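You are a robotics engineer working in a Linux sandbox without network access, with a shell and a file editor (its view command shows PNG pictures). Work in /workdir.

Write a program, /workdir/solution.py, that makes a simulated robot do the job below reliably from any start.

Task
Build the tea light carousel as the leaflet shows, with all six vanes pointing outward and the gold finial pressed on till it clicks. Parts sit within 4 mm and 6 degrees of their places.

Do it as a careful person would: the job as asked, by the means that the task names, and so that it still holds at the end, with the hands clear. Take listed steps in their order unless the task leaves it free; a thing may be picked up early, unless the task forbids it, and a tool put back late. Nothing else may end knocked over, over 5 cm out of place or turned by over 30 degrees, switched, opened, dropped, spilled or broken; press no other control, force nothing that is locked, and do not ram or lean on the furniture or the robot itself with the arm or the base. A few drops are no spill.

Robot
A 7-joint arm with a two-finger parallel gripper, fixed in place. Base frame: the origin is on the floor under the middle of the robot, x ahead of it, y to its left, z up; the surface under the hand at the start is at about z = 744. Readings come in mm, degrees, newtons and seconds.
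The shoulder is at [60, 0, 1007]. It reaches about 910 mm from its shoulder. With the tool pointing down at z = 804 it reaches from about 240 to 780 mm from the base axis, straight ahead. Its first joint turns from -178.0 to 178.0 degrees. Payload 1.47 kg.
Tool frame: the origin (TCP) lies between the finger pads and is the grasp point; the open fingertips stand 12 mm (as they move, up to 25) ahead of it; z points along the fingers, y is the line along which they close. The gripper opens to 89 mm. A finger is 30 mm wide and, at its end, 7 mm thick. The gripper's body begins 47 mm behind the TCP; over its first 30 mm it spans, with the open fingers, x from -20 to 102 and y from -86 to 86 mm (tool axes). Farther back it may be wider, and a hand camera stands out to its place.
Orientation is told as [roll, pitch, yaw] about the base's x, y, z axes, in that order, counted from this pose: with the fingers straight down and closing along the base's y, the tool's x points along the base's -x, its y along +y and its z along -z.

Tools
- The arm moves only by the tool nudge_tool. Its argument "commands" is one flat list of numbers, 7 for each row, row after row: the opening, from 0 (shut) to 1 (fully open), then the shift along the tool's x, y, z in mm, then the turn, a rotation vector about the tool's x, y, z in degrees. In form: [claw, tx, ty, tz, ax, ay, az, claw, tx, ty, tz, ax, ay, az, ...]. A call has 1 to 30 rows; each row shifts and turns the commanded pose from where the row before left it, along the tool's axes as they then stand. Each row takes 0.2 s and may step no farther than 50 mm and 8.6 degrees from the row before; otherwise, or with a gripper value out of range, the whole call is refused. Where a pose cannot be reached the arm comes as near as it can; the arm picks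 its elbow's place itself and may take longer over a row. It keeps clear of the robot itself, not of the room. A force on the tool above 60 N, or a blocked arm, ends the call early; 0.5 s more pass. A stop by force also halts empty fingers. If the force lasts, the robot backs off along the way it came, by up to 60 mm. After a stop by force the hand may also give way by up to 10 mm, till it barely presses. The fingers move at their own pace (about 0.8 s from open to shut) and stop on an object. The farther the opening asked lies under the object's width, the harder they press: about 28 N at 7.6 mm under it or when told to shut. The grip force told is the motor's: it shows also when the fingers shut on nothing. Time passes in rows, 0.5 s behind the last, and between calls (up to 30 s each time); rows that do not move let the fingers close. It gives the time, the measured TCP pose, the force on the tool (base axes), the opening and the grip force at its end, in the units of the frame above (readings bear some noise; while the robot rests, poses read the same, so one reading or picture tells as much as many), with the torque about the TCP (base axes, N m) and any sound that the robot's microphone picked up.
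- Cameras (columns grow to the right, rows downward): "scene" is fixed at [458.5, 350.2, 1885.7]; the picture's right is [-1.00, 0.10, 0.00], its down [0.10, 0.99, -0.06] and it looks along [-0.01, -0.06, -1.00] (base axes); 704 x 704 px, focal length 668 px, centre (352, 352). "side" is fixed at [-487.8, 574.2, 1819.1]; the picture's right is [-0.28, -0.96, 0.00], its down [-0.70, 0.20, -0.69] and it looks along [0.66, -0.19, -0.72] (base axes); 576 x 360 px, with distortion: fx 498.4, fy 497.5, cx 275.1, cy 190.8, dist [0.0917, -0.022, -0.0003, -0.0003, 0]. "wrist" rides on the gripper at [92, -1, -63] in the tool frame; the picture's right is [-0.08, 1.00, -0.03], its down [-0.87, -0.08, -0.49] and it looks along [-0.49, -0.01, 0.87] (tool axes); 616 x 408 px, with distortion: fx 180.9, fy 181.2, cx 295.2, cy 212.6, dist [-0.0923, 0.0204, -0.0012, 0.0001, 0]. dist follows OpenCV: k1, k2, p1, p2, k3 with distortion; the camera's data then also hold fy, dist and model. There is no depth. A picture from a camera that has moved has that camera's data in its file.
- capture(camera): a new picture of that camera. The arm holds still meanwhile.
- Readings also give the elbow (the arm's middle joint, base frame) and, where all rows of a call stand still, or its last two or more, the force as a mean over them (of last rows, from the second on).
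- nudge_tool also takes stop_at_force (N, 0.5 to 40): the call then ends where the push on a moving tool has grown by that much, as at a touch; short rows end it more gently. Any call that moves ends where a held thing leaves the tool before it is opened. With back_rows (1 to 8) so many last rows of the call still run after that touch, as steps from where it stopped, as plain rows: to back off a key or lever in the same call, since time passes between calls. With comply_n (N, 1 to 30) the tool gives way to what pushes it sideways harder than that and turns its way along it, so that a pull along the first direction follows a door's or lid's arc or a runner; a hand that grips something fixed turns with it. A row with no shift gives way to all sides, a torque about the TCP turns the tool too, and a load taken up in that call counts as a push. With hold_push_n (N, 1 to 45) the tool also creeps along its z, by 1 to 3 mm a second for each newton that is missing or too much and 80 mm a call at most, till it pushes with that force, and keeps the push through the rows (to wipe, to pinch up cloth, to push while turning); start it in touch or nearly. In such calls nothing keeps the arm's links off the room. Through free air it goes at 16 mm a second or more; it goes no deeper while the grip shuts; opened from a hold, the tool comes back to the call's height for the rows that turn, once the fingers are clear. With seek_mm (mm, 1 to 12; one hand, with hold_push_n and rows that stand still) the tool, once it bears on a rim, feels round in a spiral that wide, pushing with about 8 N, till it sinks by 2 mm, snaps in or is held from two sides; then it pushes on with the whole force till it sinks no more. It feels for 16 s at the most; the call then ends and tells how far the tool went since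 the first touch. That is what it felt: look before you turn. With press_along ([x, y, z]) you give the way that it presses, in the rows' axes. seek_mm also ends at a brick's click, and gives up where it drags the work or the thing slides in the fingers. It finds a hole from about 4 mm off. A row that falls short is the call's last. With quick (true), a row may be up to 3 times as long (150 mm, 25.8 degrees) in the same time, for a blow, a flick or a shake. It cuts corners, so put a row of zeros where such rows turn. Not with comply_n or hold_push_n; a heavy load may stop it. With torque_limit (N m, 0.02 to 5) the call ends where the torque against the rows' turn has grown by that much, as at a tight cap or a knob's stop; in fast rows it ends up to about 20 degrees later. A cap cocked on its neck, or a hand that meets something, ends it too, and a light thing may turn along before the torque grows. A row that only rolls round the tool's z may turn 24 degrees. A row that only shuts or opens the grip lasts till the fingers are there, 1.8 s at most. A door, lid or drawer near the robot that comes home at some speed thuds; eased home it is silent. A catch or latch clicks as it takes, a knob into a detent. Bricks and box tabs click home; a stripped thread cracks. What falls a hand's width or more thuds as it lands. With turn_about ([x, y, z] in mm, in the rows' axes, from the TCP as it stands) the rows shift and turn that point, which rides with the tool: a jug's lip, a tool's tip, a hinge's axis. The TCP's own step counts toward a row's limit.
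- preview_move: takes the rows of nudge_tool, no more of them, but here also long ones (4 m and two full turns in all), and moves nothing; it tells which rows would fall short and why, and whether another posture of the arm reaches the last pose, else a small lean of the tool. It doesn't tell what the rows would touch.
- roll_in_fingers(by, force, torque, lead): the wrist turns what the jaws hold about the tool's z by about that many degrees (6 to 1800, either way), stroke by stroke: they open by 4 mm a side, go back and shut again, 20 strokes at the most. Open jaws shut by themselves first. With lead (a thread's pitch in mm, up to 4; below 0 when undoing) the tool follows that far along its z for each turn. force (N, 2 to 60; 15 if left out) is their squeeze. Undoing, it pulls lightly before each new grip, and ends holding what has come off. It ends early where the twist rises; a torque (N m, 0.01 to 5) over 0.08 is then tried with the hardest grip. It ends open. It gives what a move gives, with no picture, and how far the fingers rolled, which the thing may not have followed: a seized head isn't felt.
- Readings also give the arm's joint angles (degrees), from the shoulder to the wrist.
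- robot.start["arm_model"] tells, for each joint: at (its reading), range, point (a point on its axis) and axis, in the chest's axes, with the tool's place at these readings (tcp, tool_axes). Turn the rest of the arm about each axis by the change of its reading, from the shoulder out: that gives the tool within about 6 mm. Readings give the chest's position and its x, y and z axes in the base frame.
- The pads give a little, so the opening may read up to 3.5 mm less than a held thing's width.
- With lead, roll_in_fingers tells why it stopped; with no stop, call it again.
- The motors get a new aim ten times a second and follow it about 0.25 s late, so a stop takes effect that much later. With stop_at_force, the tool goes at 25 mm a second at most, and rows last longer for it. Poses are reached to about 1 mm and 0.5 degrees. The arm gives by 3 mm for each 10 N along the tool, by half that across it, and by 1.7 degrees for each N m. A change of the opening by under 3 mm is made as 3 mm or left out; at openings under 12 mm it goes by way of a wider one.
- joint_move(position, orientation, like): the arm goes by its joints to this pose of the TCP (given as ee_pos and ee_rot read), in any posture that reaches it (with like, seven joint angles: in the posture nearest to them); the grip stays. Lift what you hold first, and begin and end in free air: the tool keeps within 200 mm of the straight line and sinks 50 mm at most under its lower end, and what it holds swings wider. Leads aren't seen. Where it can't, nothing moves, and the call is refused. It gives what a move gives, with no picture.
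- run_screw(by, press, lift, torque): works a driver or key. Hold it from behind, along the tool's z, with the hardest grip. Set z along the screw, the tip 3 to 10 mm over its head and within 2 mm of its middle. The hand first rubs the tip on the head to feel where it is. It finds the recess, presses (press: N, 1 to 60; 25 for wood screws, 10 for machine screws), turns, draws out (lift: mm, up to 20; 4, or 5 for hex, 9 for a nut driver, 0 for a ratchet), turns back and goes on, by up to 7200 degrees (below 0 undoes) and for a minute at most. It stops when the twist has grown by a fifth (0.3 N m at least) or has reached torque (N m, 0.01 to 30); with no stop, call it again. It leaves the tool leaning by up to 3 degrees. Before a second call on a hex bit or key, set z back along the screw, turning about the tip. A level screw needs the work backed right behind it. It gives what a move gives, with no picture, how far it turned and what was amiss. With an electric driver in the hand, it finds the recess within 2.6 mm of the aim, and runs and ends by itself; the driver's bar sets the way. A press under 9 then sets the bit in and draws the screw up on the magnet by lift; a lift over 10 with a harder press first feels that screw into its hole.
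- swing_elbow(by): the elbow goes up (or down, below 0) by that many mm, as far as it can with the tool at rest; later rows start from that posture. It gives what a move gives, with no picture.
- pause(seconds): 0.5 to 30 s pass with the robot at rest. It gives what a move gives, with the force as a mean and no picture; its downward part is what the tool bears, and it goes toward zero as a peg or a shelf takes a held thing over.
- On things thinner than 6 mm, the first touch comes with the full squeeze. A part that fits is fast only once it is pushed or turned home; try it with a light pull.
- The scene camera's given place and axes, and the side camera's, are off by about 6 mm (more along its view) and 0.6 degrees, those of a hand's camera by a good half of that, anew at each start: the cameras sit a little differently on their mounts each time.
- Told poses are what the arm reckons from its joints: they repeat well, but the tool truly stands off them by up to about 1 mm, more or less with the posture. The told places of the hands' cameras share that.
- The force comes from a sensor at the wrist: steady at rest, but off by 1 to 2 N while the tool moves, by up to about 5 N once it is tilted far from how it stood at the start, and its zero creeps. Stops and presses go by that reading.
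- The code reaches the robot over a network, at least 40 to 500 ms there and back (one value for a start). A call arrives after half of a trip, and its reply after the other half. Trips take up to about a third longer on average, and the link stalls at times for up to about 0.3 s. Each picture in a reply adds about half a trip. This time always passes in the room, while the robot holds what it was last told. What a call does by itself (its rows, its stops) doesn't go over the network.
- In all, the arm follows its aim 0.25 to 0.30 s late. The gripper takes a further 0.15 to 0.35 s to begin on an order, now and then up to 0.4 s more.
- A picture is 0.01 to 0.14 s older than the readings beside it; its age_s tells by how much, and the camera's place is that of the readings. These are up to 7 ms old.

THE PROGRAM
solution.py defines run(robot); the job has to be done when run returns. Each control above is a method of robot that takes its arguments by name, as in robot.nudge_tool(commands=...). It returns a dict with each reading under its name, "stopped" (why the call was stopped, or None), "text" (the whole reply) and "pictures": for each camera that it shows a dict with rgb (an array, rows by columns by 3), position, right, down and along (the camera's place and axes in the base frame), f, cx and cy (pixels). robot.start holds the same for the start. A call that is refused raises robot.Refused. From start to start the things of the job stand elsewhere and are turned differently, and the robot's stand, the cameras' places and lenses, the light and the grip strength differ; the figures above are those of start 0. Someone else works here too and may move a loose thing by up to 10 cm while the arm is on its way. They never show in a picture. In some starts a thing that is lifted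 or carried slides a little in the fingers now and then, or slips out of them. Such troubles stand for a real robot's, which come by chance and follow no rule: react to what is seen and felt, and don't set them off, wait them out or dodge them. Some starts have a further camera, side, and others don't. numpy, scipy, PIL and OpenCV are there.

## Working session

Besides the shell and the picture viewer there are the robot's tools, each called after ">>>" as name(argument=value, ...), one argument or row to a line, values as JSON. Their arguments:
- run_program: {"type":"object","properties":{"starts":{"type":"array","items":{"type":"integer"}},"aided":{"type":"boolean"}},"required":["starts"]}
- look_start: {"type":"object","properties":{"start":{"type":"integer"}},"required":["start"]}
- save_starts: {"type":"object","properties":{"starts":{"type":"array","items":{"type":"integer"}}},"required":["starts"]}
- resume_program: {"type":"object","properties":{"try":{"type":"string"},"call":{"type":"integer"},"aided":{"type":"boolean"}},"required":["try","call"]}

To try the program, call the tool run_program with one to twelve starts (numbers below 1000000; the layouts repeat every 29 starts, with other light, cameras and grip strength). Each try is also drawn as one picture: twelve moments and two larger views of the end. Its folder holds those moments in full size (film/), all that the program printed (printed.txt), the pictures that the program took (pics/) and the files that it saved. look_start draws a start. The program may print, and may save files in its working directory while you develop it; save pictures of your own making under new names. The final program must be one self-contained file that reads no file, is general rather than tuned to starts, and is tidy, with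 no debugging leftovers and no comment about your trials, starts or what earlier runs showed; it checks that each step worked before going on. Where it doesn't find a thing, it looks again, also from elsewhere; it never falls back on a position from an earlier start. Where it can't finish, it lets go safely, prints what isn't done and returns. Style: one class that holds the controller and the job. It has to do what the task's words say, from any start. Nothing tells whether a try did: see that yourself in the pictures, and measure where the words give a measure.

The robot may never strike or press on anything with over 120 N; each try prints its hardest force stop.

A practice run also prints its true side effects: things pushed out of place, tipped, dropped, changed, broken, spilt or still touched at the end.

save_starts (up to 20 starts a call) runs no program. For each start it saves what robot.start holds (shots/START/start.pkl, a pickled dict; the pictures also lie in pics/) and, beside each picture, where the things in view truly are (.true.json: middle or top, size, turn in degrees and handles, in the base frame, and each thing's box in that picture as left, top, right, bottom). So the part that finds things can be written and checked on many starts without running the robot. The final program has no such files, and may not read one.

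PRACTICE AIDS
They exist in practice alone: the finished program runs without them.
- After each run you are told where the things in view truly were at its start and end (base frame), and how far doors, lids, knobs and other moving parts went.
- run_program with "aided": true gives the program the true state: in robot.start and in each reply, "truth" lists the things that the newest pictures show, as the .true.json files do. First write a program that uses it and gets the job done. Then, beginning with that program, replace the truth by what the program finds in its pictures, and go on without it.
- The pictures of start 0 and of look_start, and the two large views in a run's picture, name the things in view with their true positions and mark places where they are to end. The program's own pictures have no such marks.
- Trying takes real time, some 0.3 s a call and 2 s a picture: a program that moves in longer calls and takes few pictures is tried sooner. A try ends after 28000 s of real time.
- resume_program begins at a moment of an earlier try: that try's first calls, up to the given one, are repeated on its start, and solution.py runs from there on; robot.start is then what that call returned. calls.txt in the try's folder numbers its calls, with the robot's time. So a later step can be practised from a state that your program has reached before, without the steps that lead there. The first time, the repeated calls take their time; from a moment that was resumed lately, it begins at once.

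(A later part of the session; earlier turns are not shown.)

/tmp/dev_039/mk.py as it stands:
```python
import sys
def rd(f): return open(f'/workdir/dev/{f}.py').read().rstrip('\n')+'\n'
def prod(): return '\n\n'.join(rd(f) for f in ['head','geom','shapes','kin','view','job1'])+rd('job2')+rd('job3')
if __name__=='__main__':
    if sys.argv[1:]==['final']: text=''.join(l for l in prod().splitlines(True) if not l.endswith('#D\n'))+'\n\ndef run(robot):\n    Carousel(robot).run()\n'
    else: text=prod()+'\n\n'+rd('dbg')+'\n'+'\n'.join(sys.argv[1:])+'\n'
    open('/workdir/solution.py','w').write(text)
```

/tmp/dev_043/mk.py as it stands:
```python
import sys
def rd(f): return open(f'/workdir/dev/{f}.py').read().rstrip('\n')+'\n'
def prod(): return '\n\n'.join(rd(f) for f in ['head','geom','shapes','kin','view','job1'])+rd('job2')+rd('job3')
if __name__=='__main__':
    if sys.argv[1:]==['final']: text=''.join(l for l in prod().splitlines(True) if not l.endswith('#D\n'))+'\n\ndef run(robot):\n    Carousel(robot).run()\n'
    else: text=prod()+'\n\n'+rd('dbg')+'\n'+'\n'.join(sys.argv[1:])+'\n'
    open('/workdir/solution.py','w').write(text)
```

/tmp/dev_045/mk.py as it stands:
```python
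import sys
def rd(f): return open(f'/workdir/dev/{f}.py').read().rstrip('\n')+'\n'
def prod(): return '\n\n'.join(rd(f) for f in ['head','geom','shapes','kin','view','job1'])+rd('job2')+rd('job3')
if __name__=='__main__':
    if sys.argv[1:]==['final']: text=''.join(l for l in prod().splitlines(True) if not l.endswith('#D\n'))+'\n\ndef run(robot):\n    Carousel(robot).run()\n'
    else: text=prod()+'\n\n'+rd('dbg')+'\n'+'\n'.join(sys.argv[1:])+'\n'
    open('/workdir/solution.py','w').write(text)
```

>>> run_program(
  starts=[154,136,137,138,139,141,142,143],
)

```text
start 154: the program ran to its end; ended at 1337 s after 770 calls; force stops 0; side effects: none; picture: runs/052_start154/film.png
truly, at the start (base frame, mm): carousel base middle [532.0, -116.0, 754.0], turned 75.0 degrees; tea light middle [350.0, -168.0, 739.0], turned 33.0 degrees; tea light middle [327.0, -385.0, 739.0], turned -79.0 degrees; tea light middle [586.0, -527.0, 739.0], turned -110.0 degrees; tea light middle [600.0, -256.0, 739.0], turned -118.0 degrees; carousel spindle middle [470.0, -274.0, 833.0], turned -49.0 degrees; turntable middle [354.0, -70.0, 744.0], turned -17.0 degrees; fir tree middle [543.0, -371.0, 758.0], turned -162.0 degrees; fir tree middle [332.0, -297.0, 758.0], turned -116.0 degrees; fir tree middle [564.0, -418.0, 758.0], turned 113.0 degrees; fir tree middle [757.0, -440.0, 758.0], turned -64.0 degrees; vane hub middle [299.0, 158.0, 739.0], turned 101.0 degrees; wooden vane middle [524.0, 381.0, 738.0], turned -115.0 degrees; wooden vane middle [368.0, 388.0, 738.0], turned 108.0 degrees; wooden vane middle [362.0, 209.0, 738.0], turned 167.0 degrees; wooden vane middle [602.0, 161.0, 738.0], turned 43.0 degrees
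truly, at the end (base frame, mm): carousel base middle [532.0, -116.0, 754.0], turned 75.0 degrees; tea light middle [571.0, -185.0, 757.0], turned 78.0 degrees; tea light middle [492.0, -46.0, 757.0], turned -99.0 degrees; tea light middle [463.0, -156.0, 757.0], turned -179.0 degrees; tea light middle [601.0, -77.0, 757.0], turned -50.0 degrees; carousel spindle middle [533.0, -115.0, 846.0], turned -106.0 degrees; turntable middle [533.0, -115.0, 800.0], turned 119.0 degrees; fir tree middle [549.0, -144.0, 820.0], turned 111.0 degrees; fir tree middle [562.0, -99.0, 820.0], turned -42.0 degrees; fir tree middle [518.0, -87.0, 820.0], turned 8.0 degrees; fir tree middle [505.0, -131.0, 821.0], turned -37.0 degrees; vane hub middle [534.0, -115.0, 921.0], turned 35.0 degrees; wooden vane middle [528.0, -52.0, 929.0], turned 95.0 degrees; wooden vane middle [586.0, -78.0, 928.0], turned 35.0 degrees; wooden vane middle [540.0, -178.0, 930.0], turned -85.0 degrees; wooden vane middle [482.0, -151.0, 930.0], turned -145.0 degrees

start 136: the program ran to its end; ended at 1392 s after 746 calls; force stops 0; side effects: none; picture: runs/052_start136/film.png
truly, at the start (base frame, mm): carousel base middle [488.0, -60.0, 766.0], turned -86.0 degrees; tea light middle [526.0, 473.0, 750.0], turned 1.0 degrees; tea light middle [538.0, -413.0, 750.0], turned 130.0 degrees; tea light middle [432.0, -245.0, 750.0], turned -176.0 degrees; tea light middle [367.0, -153.0, 750.0], turned 149.0 degrees; carousel spindle middle [555.0, -263.0, 847.0], turned -93.0 degrees; turntable middle [319.0, 185.0, 756.0], turned -129.0 degrees; fir tree middle [310.0, -179.0, 770.0], turned 144.0 degrees; fir tree middle [421.0, -328.0, 770.0], turned -105.0 degrees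; fir tree middle [592.0, -172.0, 770.0], turned 63.0 degrees; fir tree middle [537.0, -200.0, 770.0], turned 96.0 degrees; vane hub middle [626.0, -485.0, 750.0], turned 133.0 degrees; wooden vane middle [392.0, 493.0, 749.0], turned -102.0 degrees; wooden vane middle [427.0, 330.0, 768.0], turned 27.0 degrees; wooden vane middle [450.0, 284.0, 768.0], turned 27.0 degrees; wooden vane middle [286.0, 362.0, 749.0], turned -62.0 degrees
truly, at the end (base frame, mm): carousel base middle [488.0, -60.0, 766.0], turned -86.0 degrees; tea light middle [427.0, -7.0, 769.0], turned 5.0 degrees; tea light middle [435.0, -122.0, 769.0], turned 123.0 degrees; tea light middle [542.0, 1.0, 769.0], turned -169.0 degrees; tea light middle [551.0, -114.0, 769.0], turned -132.0 degrees; carousel spindle middle [488.0, -60.0, 860.0], turned -74.0 degrees; turntable middle [488.0, -60.0, 813.0], turned -54.0 degrees; fir tree middle [468.0, -33.0, 833.0], turned -32.0 degrees; fir tree middle [461.0, -79.0, 834.0], turned -130.0 degrees; fir tree middle [507.0, -87.0, 834.0], turned -5.0 degrees; fir tree middle [515.0, -40.0, 834.0], turned 104.0 degrees; vane hub middle [487.0, -59.0, 938.0], turned -69.0 degrees; wooden vane middle [552.0, -70.0, 946.0], turned -9.0 degrees; wooden vane middle [446.0, -110.0, 946.0], turned -129.0 degrees; wooden vane middle [464.0, 2.0, 945.0], turned 111.0 degrees; wooden vane middle [423.0, -49.0, 945.0], turned 171.0 degrees

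start 137: the program ran to its end; ended at 1435 s after 781 calls; force stops 0; side effects: none; picture: runs/052_start137/film.png
truly, at the start (base frame, mm): carousel base middle [424.0, 157.0, 757.0], turned -96.0 degrees; tea light middle [336.0, -340.0, 741.0], turned 126.0 degrees; tea light middle [558.0, -288.0, 741.0], turned 79.0 degrees; tea light middle [600.0, 492.0, 741.0], turned 38.0 degrees; tea light middle [741.0, -238.0, 741.0], turned 30.0 degrees; carousel spindle middle [446.0, -85.0, 837.0], turned -108.0 degrees; turntable middle [289.0, 330.0, 746.0], turned 62.0 degrees; fir tree middle [580.0, -233.0, 761.0], turned 168.0 degrees; fir tree middle [626.0, -20.0, 761.0], turned -152.0 degrees; fir tree middle [364.0, 7.0, 761.0], turned 94.0 degrees; fir tree middle [552.0, -119.0, 761.0], turned 159.0 degrees; vane hub middle [335.0, -212.0, 741.0], turned 166.0 degrees; wooden vane middle [542.0, 586.0, 740.0], turned -60.0 degrees; wooden vane middle [661.0, 392.0, 740.0], turned 19.0 degrees; wooden vane middle [257.0, 450.0, 740.0], turned -16.0 degrees; wooden vane middle [457.0, 405.0, 740.0], turned 70.0 degrees
truly, at the end (base frame, mm): carousel base middle [424.0, 157.0, 757.0], turned -96.0 degrees; tea light middle [487.0, 208.0, 760.0], turned 76.0 degrees; tea light middle [475.0, 93.0, 760.0], turned 14.0 degrees; tea light middle [361.0, 106.0, 760.0], turned -103.0 degrees; tea light middle [373.0, 221.0, 760.0], turned 144.0 degrees; carousel spindle middle [425.0, 157.0, 850.0], turned -119.0 degrees; turntable middle [425.0, 157.0, 804.0], turned -19.0 degrees; fir tree middle [394.0, 168.0, 824.0], turned 76.0 degrees; fir tree middle [414.0, 126.0, 824.0], turned 10.0 degrees; fir tree middle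 [457.0, 147.0, 824.0], turned 77.0 degrees; fir tree middle [435.0, 189.0, 824.0], turned -112.0 degrees; vane hub middle [426.0, 158.0, 927.0], turned -13.0 degrees; wooden vane middle [363.0, 172.0, 936.0], turned 167.0 degrees; wooden vane middle [382.0, 110.0, 936.0], turned -133.0 degrees; wooden vane middle [489.0, 143.0, 935.0], turned -13.0 degrees; wooden vane middle [407.0, 220.0, 935.0], turned 107.0 degrees

start 138: the program ran to its end; ended at 1409 s after 709 calls; force stops 0; side effects: none; picture: runs/052_start138/film.png
truly, at the start (base frame, mm): carousel base middle [458.0, 245.0, 770.0], turned -63.0 degrees; tea light middle [579.0, -39.0, 754.0], turned -146.0 degrees; tea light middle [152.0, 456.0, 754.0], turned -139.0 degrees; tea light middle [600.0, 329.0, 754.0], turned 44.0 degrees; tea light middle [320.0, 141.0, 754.0], turned 28.0 degrees; carousel spindle middle [568.0, 121.0, 850.0], turned -27.0 degrees; turntable middle [246.0, 368.0, 760.0], turned 27.0 degrees; fir tree middle [844.0, -66.0, 774.0], turned 61.0 degrees; fir tree middle [705.0, 144.0, 774.0], turned -176.0 degrees; fir tree middle [729.0, -50.0, 774.0], turned -7.0 degrees; fir tree middle [646.0, 81.0, 774.0], turned 113.0 degrees; vane hub middle [691.0, 212.0, 754.0], turned -154.0 degrees; wooden vane middle [379.0, 684.0, 753.0], turned 130.0 degrees; wooden vane middle [482.0, 542.0, 753.0], turned -50.0 degrees; wooden vane middle [217.0, 727.0, 753.0], turned 176.0 degrees; wooden vane middle [149.0, 563.0, 753.0], turned -125.0 degrees
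truly, at the end (base frame, mm): carousel base middle [458.0, 245.0, 770.0], turned -63.0 degrees; tea light middle [433.0, 168.0, 773.0], turned 152.0 degrees; tea light middle [381.0, 269.0, 773.0], turned -51.0 degrees; tea light middle [483.0, 322.0, 773.0], turned 85.0 degrees; tea light middle [534.0, 220.0, 773.0], turned -7.0 degrees; carousel spindle middle [457.0, 244.0, 863.0], turned -1.0 degrees; turntable middle [457.0, 245.0, 817.0], turned -104.0 degrees; fir tree middle [449.0, 213.0, 837.0], turned 177.0 degrees; fir tree middle [489.0, 237.0, 837.0], turned 63.0 degrees; fir tree middle [425.0, 253.0, 837.0], turned -95.0 degrees; fir tree middle [466.0, 278.0, 837.0], turned -128.0 degrees; vane hub middle [457.0, 244.0, 940.0], turned -79.0 degrees; wooden vane middle [506.0, 286.0, 948.0], turned 41.0 degrees; wooden vane middle [408.0, 202.0, 947.0], turned -139.0 degrees; wooden vane middle [469.0, 181.0, 947.0], turned -79.0 degrees; wooden vane middle [396.0, 265.0, 948.0], turned 161.0 degrees

start 139: the program ran to its end; ended at 1660 s after 737 calls; force stops 0; side effects: none; picture: runs/052_start139/film.png
truly, at the start (base frame, mm): carousel base middle [559.0, -5.0, 759.0], turned 84.0 degrees; tea light middle [617.0, -225.0, 742.0], turned -159.0 degrees; tea light middle [490.0, -335.0, 742.0], turned -178.0 degrees; tea light middle [303.0, 50.0, 742.0], turned 102.0 degrees; tea light middle [415.0, -154.0, 742.0], turned 82.0 degrees; carousel spindle middle [503.0, -233.0, 842.0], turned 85.0 degrees; turntable middle [351.0, 160.0, 748.0], turned 132.0 degrees; fir tree middle [330.0, -83.0, 763.0], turned 147.0 degrees; fir tree middle [633.0, -308.0, 763.0], turned -149.0 degrees; fir tree middle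 [405.0, -220.0, 763.0], turned 48.0 degrees; fir tree middle [338.0, -248.0, 763.0], turned 80.0 degrees; vane hub middle [273.0, 360.0, 742.0], turned 146.0 degrees; wooden vane middle [597.0, 485.0, 741.0], turned 33.0 degrees; wooden vane middle [503.0, 366.0, 761.0], turned 20.0 degrees; wooden vane middle [732.0, 343.0, 741.0], turned 3.0 degrees; wooden vane middle [374.0, 448.0, 741.0], turned 101.0 degrees
truly, at the end (base frame, mm): carousel base middle [559.0, -5.0, 759.0], turned 84.0 degrees; tea light middle [494.0, -58.0, 762.0], turned -135.0 degrees; tea light middle [506.0, 61.0, 762.0], turned -154.0 degrees; tea light middle [625.0, 48.0, 762.0], turned 112.0 degrees; tea light middle [612.0, -71.0, 762.0], turned 151.0 degrees; carousel spindle middle [560.0, -5.0, 856.0], turned 84.0 degrees; turntable middle [559.0, -5.0, 808.0], turned 132.0 degrees; fir tree middle [585.0, 18.0, 829.0], turned 142.0 degrees; fir tree middle [534.0, -28.0, 829.0], turned -17.0 degrees; fir tree middle [537.0, 21.0, 829.0], turned -127.0 degrees; fir tree middle [582.0, -30.0, 829.0], turned -15.0 degrees; vane hub middle [560.0, -5.0, 936.0], turned 27.0 degrees; wooden vane middle [500.0, -36.0, 945.0], turned -153.0 degrees; wooden vane middle [563.0, 62.0, 944.0], turned 87.0 degrees; wooden vane middle [504.0, 31.0, 944.0], turned 147.0 degrees; wooden vane middle [617.0, -41.0, 944.0], turned -33.0 degrees

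start 141: the program ran to its end; ended at 1196 s after 718 calls; force stops 0; side effects: none; picture: runs/052_start141/film.png
truly, at the start (base frame, mm): carousel base middle [495.0, -3.0, 770.0], turned 31.0 degrees; tea light middle [261.0, 102.0, 753.0], turned -87.0 degrees; tea light middle [632.0, -192.0, 753.0], turned -177.0 degrees; tea light middle [489.0, -344.0, 753.0], turned -103.0 degrees; tea light middle [320.0, -76.0, 753.0], turned -122.0 degrees; carousel spindle middle [562.0, -186.0, 853.0], turned -152.0 degrees; turntable middle [316.0, 249.0, 759.0], turned -31.0 degrees; fir tree middle [358.0, -409.0, 774.0], turned -118.0 degrees; fir tree middle [654.0, 5.0, 774.0], turned 178.0 degrees; fir tree middle [471.0, -243.0, 774.0], turned 32.0 degrees; fir tree middle [693.0, -360.0, 774.0], turned 49.0 degrees; vane hub middle [293.0, 343.0, 753.0], turned -58.0 degrees; wooden vane middle [487.0, 484.0, 752.0], turned -78.0 degrees; wooden vane middle [357.0, 502.0, 752.0], turned 115.0 degrees; wooden vane middle [476.0, 323.0, 772.0], turned 1.0 degrees; wooden vane middle [577.0, 405.0, 752.0], turned 91.0 degrees
truly, at the end (base frame, mm): carousel base middle [495.0, -3.0, 770.0], turned 31.0 degrees; tea light middle [575.0, -24.0, 773.0], turned -78.0 degrees; tea light middle [413.0, 17.0, 773.0], turned -168.0 degrees; tea light middle [474.0, -84.0, 773.0], turned -92.0 degrees; tea light middle [516.0, 78.0, 773.0], turned -108.0 degrees; carousel spindle middle [494.0, -3.0, 866.0], turned -136.0 degrees; turntable middle [495.0, -3.0, 818.0], turned -44.0 degrees; fir tree middle [471.0, -27.0, 839.0], turned 75.0 degrees; fir tree middle [519.0, -27.0, 839.0], turned 44.0 degrees; fir tree middle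 [519.0, 22.0, 839.0], turned 153.0 degrees; fir tree middle [470.0, 21.0, 839.0], turned -26.0 degrees; vane hub middle [495.0, -3.0, 946.0], turned -160.0 degrees; wooden vane middle [444.0, 40.0, 954.0], turned 140.0 degrees; wooden vane middle [506.0, 63.0, 954.0], turned 80.0 degrees; wooden vane middle [483.0, -69.0, 954.0], turned -100.0 degrees; wooden vane middle [546.0, -46.0, 954.0], turned -40.0 degrees

start 142: the program ran to its end; ended at 1285 s after 769 calls; force stops 0; side effects: none; picture: runs/052_start142/film.png
truly, at the start (base frame, mm): carousel base middle [514.0, 358.0, 759.0], turned -35.0 degrees; tea light middle [466.0, 179.0, 742.0], turned -68.0 degrees; tea light middle [556.0, 201.0, 742.0], turned 52.0 degrees; tea light middle [138.0, 382.0, 742.0], turned 40.0 degrees; tea light middle [533.0, 88.0, 742.0], turned -6.0 degrees; carousel spindle middle [674.0, 229.0, 838.0], turned -93.0 degrees; turntable middle [330.0, 229.0, 748.0], turned 151.0 degrees; fir tree middle [776.0, 307.0, 762.0], turned -119.0 degrees; fir tree middle [733.0, -10.0, 762.0], turned 176.0 degrees; fir tree middle [661.0, 112.0, 762.0], turned 83.0 degrees; fir tree middle [596.0, 50.0, 762.0], turned 112.0 degrees; vane hub middle [783.0, 122.0, 742.0], turned 52.0 degrees; wooden vane middle [50.0, 542.0, 742.0], turned 14.0 degrees; wooden vane middle [340.0, 767.0, 742.0], turned -120.0 degrees; wooden vane middle [164.0, 732.0, 742.0], turned 140.0 degrees; wooden vane middle [259.0, 440.0, 742.0], turned 52.0 degrees
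truly, at the end (base frame, mm): carousel base middle [514.0, 358.0, 759.0], turned -35.0 degrees; tea light middle [528.0, 277.0, 762.0], turned -82.0 degrees; tea light middle [594.0, 371.0, 762.0], turned 91.0 degrees; tea light middle [501.0, 438.0, 762.0], turned 112.0 degrees; tea light middle [434.0, 344.0, 762.0], turned 38.0 degrees; carousel spindle middle [514.0, 358.0, 852.0], turned -97.0 degrees; turntable middle [514.0, 358.0, 805.0], turned -8.0 degrees; fir tree middle [510.0, 326.0, 826.0], turned -23.0 degrees; fir tree middle [482.0, 363.0, 825.0], turned -119.0 degrees; fir tree middle [519.0, 391.0, 825.0], turned -100.0 degrees; fir tree middle [547.0, 354.0, 826.0], turned 167.0 degrees; vane hub middle [514.0, 359.0, 929.0], turned 110.0 degrees; wooden vane middle [537.0, 299.0, 937.0], turned -70.0 degrees; wooden vane middle [473.0, 309.0, 937.0], turned -130.0 degrees; wooden vane middle [555.0, 408.0, 936.0], turned 50.0 degrees; wooden vane middle [492.0, 420.0, 936.0], turned 110.0 degrees

start 143: the program ran to its end; ended at 1386 s after 736 calls; force stops 0; side effects: none; picture: runs/052_start143/film.png
truly, at the start (base frame, mm): carousel base middle [555.0, 281.0, 768.0], turned 41.0 degrees; tea light middle [740.0, 159.0, 752.0], turned -168.0 degrees; tea light middle [704.0, -116.0, 752.0], turned -141.0 degrees; tea light middle [765.0, -80.0, 752.0], turned -31.0 degrees; tea light middle [566.0, 9.0, 752.0], turned 44.0 degrees; carousel spindle middle [678.0, 42.0, 848.0], turned -109.0 degrees; turntable middle [281.0, 239.0, 758.0], turned -153.0 degrees; fir tree middle [802.0, 113.0, 772.0], turned 89.0 degrees; fir tree middle [479.0, 8.0, 772.0], turned -22.0 degrees; fir tree middle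 [529.0, -36.0, 772.0], turned -120.0 degrees; fir tree middle [664.0, 146.0, 772.0], turned -29.0 degrees; vane hub middle [225.0, 317.0, 752.0], turned -71.0 degrees; wooden vane middle [439.0, 568.0, 751.0], turned -103.0 degrees; wooden vane middle [166.0, 624.0, 751.0], turned 30.0 degrees; wooden vane middle [96.0, 436.0, 751.0], turned -160.0 degrees; wooden vane middle [261.0, 413.0, 751.0], turned -68.0 degrees
truly, at the end (base frame, mm): carousel base middle [555.0, 281.0, 768.0], turned 41.0 degrees; tea light middle [550.0, 200.0, 771.0], turned -142.0 degrees; tea light middle [561.0, 362.0, 771.0], turned -131.0 degrees; tea light middle [474.0, 286.0, 771.0], turned -74.0 degrees; tea light middle [637.0, 276.0, 771.0], turned 133.0 degrees; carousel spindle middle [555.0, 281.0, 862.0], turned -72.0 degrees; turntable middle [555.0, 281.0, 815.0], turned 162.0 degrees; fir tree middle [545.0, 250.0, 835.0], turned -172.0 degrees; fir tree middle [566.0, 313.0, 835.0], turned 107.0 degrees; fir tree middle [524.0, 292.0, 835.0], turned -33.0 degrees; fir tree middle [586.0, 270.0, 835.0], turned -121.0 degrees; vane hub middle [555.0, 281.0, 939.0], turned -69.0 degrees; wooden vane middle [619.0, 270.0, 947.0], turned -9.0 degrees; wooden vane middle [491.0, 292.0, 947.0], turned 171.0 degrees; wooden vane middle [596.0, 331.0, 947.0], turned 51.0 degrees; wooden vane middle [513.0, 231.0, 947.0], turned -129.0 degrees
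```

```bash
cd /workdir && for d in runs/052_*; do echo -n "${d##*_}: "; grep -h PULL $d/printed.txt | awk '{printf "(%s %s %s) ",$4,$5,$6}'; echo; done; dev/q 052 | grep -v PULL | cut -c1-170
```

```text
start136: (-1.01 0.03 False) (-0.76 0.3 False) (-0.91 -0.16 False) (-0.62 0.16 False) (-0.67 0.12 False) (-0.99 0.03 False) 
start137: (4.07 0.12 False) (0.11 0.2 False) (-0.04 0.03 False) (0.16 0.07 False) (0.48 0.17 False) (0.3 0.11 False) (0.79 0.04 False) 
start138: (-0.48 0.13 False) (-0.65 0.07 False) (-0.5 0.13 False) (-0.46 0.2 False) (-0.71 0.15 False) (-0.5 -0.14 False) 
start139: (-0.41 -0.02 False) (-0.47 0.08 False) (-0.22 -0.03 False) (-0.11 0.22 False) (-0.59 0.21 False) (-0.18 0.06 False) 
start141: (-0.21 0.17 False) (0.1 0.09 False) (-0.45 -0.23 False) (-0.97 0.18 False) (-0.17 0.17 False) (-0.52 0.23 False) 
start142: (3.36 -0.16 False) (-0.68 -0.03 False) (-0.59 0.21 False) (-0.48 0.26 False) (-0.31 -0.22 False) (-0.21 -0.45 False) (-0.71 0.37 False) 
start143: (-0.35 -0.04 False) (-0.62 0.02 False) (-0.59 0.11 False) (0.87 -0.02 False) (-0.23 -0.1 False) (0.41 0.16 False) 
start154: (1.66 0.16 False) (-0.2 0.13 False) (1.01 0.03 False) (0.81 0.13 False) (0.18 0.12 False) (0.18 0.15 False) 
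## 052_start136
vane 729 lean [ 2.75 -1.69 188.08]
vane 743 lean [ -0.72 0.77 188.57]
vane END None cpu 185 real 1433
## 052_start137
tree 312 feel False off [ 0.61 -0.29 6.69] F [-0.3, -0.9, 0.8]
vane 751 lean [ 2.42 2.45 185.71]
vane 765 lean [ 2.2 2.21 185.93]
vane 779 lean [ 1.49 0.99 185.59]
vane END None cpu 192 real 1505
## 052_start138
tree 330 feel False off [-0.55 -0.17 6.42] F [-0.8, 0.3, -0.1]
vane 692 lean [ 2.83 0.64 185.92]
vane 706 lean [ -0.43 -0.99 185.95]
vane END None cpu 172 real 1456
## 052_start139
vane 471 PD; vane 492 PD; vane 495 feel False off [ 0.05 -0.27 4.82] F [-0.9, 1.6, 0.2]
vane 720 lean [ 3.74 -0.15 193.69]
vane 733 lean [ 1.33 0.12 193.6 ]
vane END None cpu 181 real 1592
## 052_start141
fini 396 seat 0.73 [-0.13 0.01 2.33] [ 0.55 -0.09 -0.21]
vane 504 PD; vane vane (4 to go): a vane is not where it was seen.
vane 701 lean [ 2.49 -0.86 192.63]
vane 715 lean [ 0.28 -0.03 192.3 ]
vane END None cpu 171 real 1308
## 052_start142
vane 569 PD; vane 586 NOT ALONGSIDE
vane 752 lean [ 2.17 2.54 185.89]
vane 766 lean [ -0.23 1.45 185.97]
vane END None cpu 180 real 1397
## 052_start143
fini 401 seat 0.75 [ 0.04 -0.02 2.95] [-0.81 -0.1 -0.58]
vane 719 lean [ 2.1 1.87 186.29]
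vane 733 lean [ -0.3 -0.16 186.2 ]
vane END None cpu 193 real 1452
## 052_start154
 5 sight 0.53 [ 532.4 -111.38 725.7 ] [-0.02 -0.06 29.65]
tea 143 feel False off [-0.89 -0.84 5.08] F [-1.2, -1.9, 1.2]
tea  ! 144 left the tool [] [-0.2, -0.3, 0.5]
tea 159 ADOPT build_in True
vane 442 inhand False [ 0.11 0.51 -0.24] [-5.45 1.25 0.89]
vane 457 feel False off [0.86 0.54 3.66] F [0.2, 0.4, 0.9]
vane 528 recognise vane {} True 0.51 [569. 134. 750.] [-0.19 1.67 0. ] 0.86
vane vane (4 to go): a vane is not where it was seen.
vane 551 PD; vane 563 recognise vane {} True 0.8 [622. 190. 749.] [16.24 15.83 -0.59] 0.87
vane 739 lean [ 3.33 0.39 182.08]
vane 753 lean [ 2.69 0.93 182.2 ]
vane 767 lean [ 2.05 1.02 181.97]
vane END None cpu 217 real 1449
```

```bash
cd /workdir && for s in 137 142 154; do echo == $s; grep -n -m1 -B12 -A12 PULL runs/052_start$s/printed.txt | cut -d- -f2- | sed 's/  */ /g' | cut -c1-150; done
```

```text
== 137
115 202s plan True 10.73 az 165 z [ 0.3 -0.08 -0.95] gc 0.2 cpu 0.6
120 209s recognise tea light {} True 0.987 [600. 492. 734.] [ 1.31 1.67 -0.01] 1.0
120 209s plan True 10.53 az 166 z [ 0.3 -0.07 -0.95] gc 0.2 cpu 0.7
123 216s feel True off [0.69 0.39 0.12] F [0.0, 0.0, 0.2]
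124 217s fingers 37.1 36.8 0.1 F [0.1, 0.3, 0.1]
125 218s fingers 32.1 35.5 13.3 F [0.0, 0.0, 0.3]
126 218s inhand False [-0.31 1.13 -0.24] [-0.17 -0.08 0.08]
134 234s bearer [-0.27 -0.51 0.04] [0.05 0.02 0.09] tilt [ 0.04 -0.04] [0.67 0.74]
136 239s feel True off [-0.26 -0.29 0.11] F [-0.2, 0.0, 0.4]
137 239s bearer [ 0.18 0.01 -0.16] [ 0.04 -0.01 0.01] tilt [ 0.03 -0.08] [0.66 0.7 0.69]
 ! 139 stopped in row 8: touch [] [-0.4, -0.1, 0.7]
139 243s feel False off [-0.03 -0. 2.87] F [-0.4, -0.1, 0.7]
66:141 245s PULL 4.07 0.12 False
145 250s bearer [-0.07 0.09 0.04] [-0.04 0.01 -0.03] tilt [ 0.04 -0.04] [0.67 0.72]
147 255s feel True off [-0.56 -0.09 -0.58] F [-0.1, -0.2, 0.5]
148 255s bearer [-0.14 -0.16 0.01] [ 0.04 -0.05 -0.01] tilt [-0.01 -0.08] [0.65 0.67 0.68]
150 260s feel True off [-0.57 -0.64 0.17] F [-0.3, -0.3, 0.2]
151 262s fingers 41.1 40.8 0.0 F [-0.2, -0.2, 0.4]
156 267s seat 0.84 [ 0.22 -0.4 0.39] [ 0.09 -0.73 -0.81]
156 267s ===== spindle
156 267s plan True 0.16 az 21 z [-0. -0. -1.] gc 0.0 cpu 0.2
161 273s recognise spindle {} True 1.01 [446. -84. 772.] [ 0.53 -1.56 -0.03] 1.0
161 273s plan True 0.1 az 21 z [-0. 0. -1.] gc 0.0 cpu 0.2
164 279s feel True off [-0.27 0.35 0.49] F [-0.1, -0.4, 0.5]
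165 280s fingers 0.0 13.1 25.9 F [0.1, -0.1, 0.6]
== 142
52 90s seat 0.78 [-0.4 -0.03 0.6 ] [-0.21 0.48 -0.33]
52 90s ===== tea light
52 90s plan True -0.23 az -0 z [-0. 0. -1.] gc 0.0 cpu 0.6
57 97s recognise tea light {} True 0.88 [138. 382. 735.] [ 2.88 -0.78 0.01] 1.0
57 97s plan True -0.25 az -2 z [-0. 0. -1.] gc 0.0 cpu 0.6
60 102s feel True off [-0.56 -0.02 0.31] F [0.5, 0.1, -0.5]
61 103s fingers 37.32 37.2 0.0 F [0.5, -0.1, -0.5]
62 104s fingers 32.32 36.0 8.5 F [0.6, -0.1, -0.3]
70 116s bearer [0.39 0.18 0.39] [ 0.07 0.03 -0.08] tilt [-0.03 0.02] [0.69 0.69]
72 121s feel True off [0.07 0.78 0.16] F [0.5, -0.2, -0.6]
73 121s bearer [-0.22 0.01 0.01] [-0.03 0.01 -0.1 ] tilt [-0.02 0.05] [0.71 0.64 0.59]
75 125s feel True off [0.29 1. 2.16] F [-0.5, -1.0, 2.3]
0.16 False
81 132s bearer [0.1 0.11 0.08] [0.05 0.01 0.07] tilt [-0.01 -0. ] [0.69 0.7 ]
83 136s feel True off [0.34 0.33 0.54] F [0.5, 0.2, -0.9]
84 136s bearer [-0.08 0.01 0.06] [-0.03 -0. -0.02] tilt [-0.01 0.03] [0.71 0.69 0.66]
86 140s feel True off [ 0.29 0.42 -0.13] F [0.7, 0.3, -0.8]
87 142s fingers 41.32 41.2 0.1 F [0.7, 0.3, -0.6]
92 146s seat 0.76 [ 0.26 -0.4 0.84] [-0.51 0.61 0.17]
92 146s ===== tea light
92 146s plan True 6.72 az 75 z [-0. -0. -1.] gc 0.0 cpu 0.6
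97 152s recognise tea light {} True 0.79 [466. 179. 735.] [0.48 0.36 0.01] 1.0
97 152s plan True 6.73 az 68 z [-0. -0. -1.] gc 0.0 cpu 0.6
100 158s feel True off [-0.28 0.26 -0.03] F [0.4, -0.3, -0.7]
101 160s fingers 37.32 37.2 0.1 F [0.4, -0.3, -0.7]
== 154
430 740s plan True 8.53 az -175 z [ 0.29 0.33 -0.9 ] gc 4.0 cpu 2.2
437 752s recognise vane {} True 0.984 [581. 56. 750.] [ 1.6 -0.96 -0.06] 0.86
437 752s plan True 8.09 az -176 z [ 0.3 0.33 -0.9 ] gc 4.0 cpu 2.3
440 760s feel True off [0.63 0.72 0.32] F [-0.4, -0.1, 0.8]
441 761s fingers 0.0 11.1 27.7 F [-0.2, 0.3, 1.2]
442 761s inhand False [ 0.11 0.51 -0.24] [-5.45 1.25 0.89]
450 779s inhand False [ 0.09 -0.14 -0.06] [ 1.26 0.32 -0.14] [-0.14 0. ] 0.52
452 782s bearer [-0.25 0.39 -0.49] [0.28 0.11 0.45] tilt [ 0.17 -0.11] [0.65 0.64]
454 787s feel True off [-0.34 -0.16 -0.17] F [0.1, 0.2, 0.0]
455 787s bearer [ 0.17 -0.21 0.02] [-0.17 -0.18 0.19] tilt [-0.01 0.05] [0.64 0.62 0.75]
 ! 457 stopped in row 16: touch [] [0.2, 0.4, 0.9]
457 792s feel False off [0.86 0.54 3.66] F [0.2, 0.4, 0.9]
215:460 796s PULL 1.66 0.16 False
464 801s bearer [-1.27 -0.36 -0.1 ] [ 0.09 -0.08 0.81] tilt [-0.08 -0.04] [0.51 0.61]
466 806s feel True off [-0.05 -0.86 -0.06] F [-0.2, 0.1, 0.0]
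467 806s bearer [0.13 0.01 0.09] [ 0.12 -0.03 -0.26] tilt [-0.12 -0.16] [0.52 0.61 0.76]
469 811s feel True off [ 0.32 -0.58 2.01] F [0.3, 0.2, 3.0]
470 812s fingers 17.17 16.7 0.0 F [0.0, 0.2, 0.0]
475 818s bearer [ 1.92 -0.89 -0.07] [0.55 1.24 0.5 ] tilt [ 1.12 -0.71] [0.6 0.61]
475 818s seat 0.74 [ 0.7 -0.07 0.63] [-1.32 3.58 0.18]
475 818s ===== vane
475 818s plan True 6.77 az -115 z [-0.37 0.34 -0.86] gc 1.6 cpu 1.0
483 832s recognise vane {} True 1.01 [544. 419. 750.] [ 2.29 -0.79 -0.04] 0.86
483 832s plan True 6.5 az -115 z [-0.37 0.34 -0.86] gc 1.6 cpu 1.0
486 838s feel True off [-0.05 -0.29 -0.14] F [0.0, 0.2, -0.4]
```

```bash
cd /workdir && rm -rf /tmp/dev_052 && cp -r dev /tmp/dev_052 && python3 dev/mk.py final && python3 dev/unused.py; grep -n "report\|#D" solution.py; wc -l solution.py; awk 'length>125' solution.py | wc -l; cp solution.py /tmp/final_v3.py
```

```text
unused top: ['__call__', '__init__', '__matmul__']
unused attrs: []
longest 125 0
2192 solution.py
0
```

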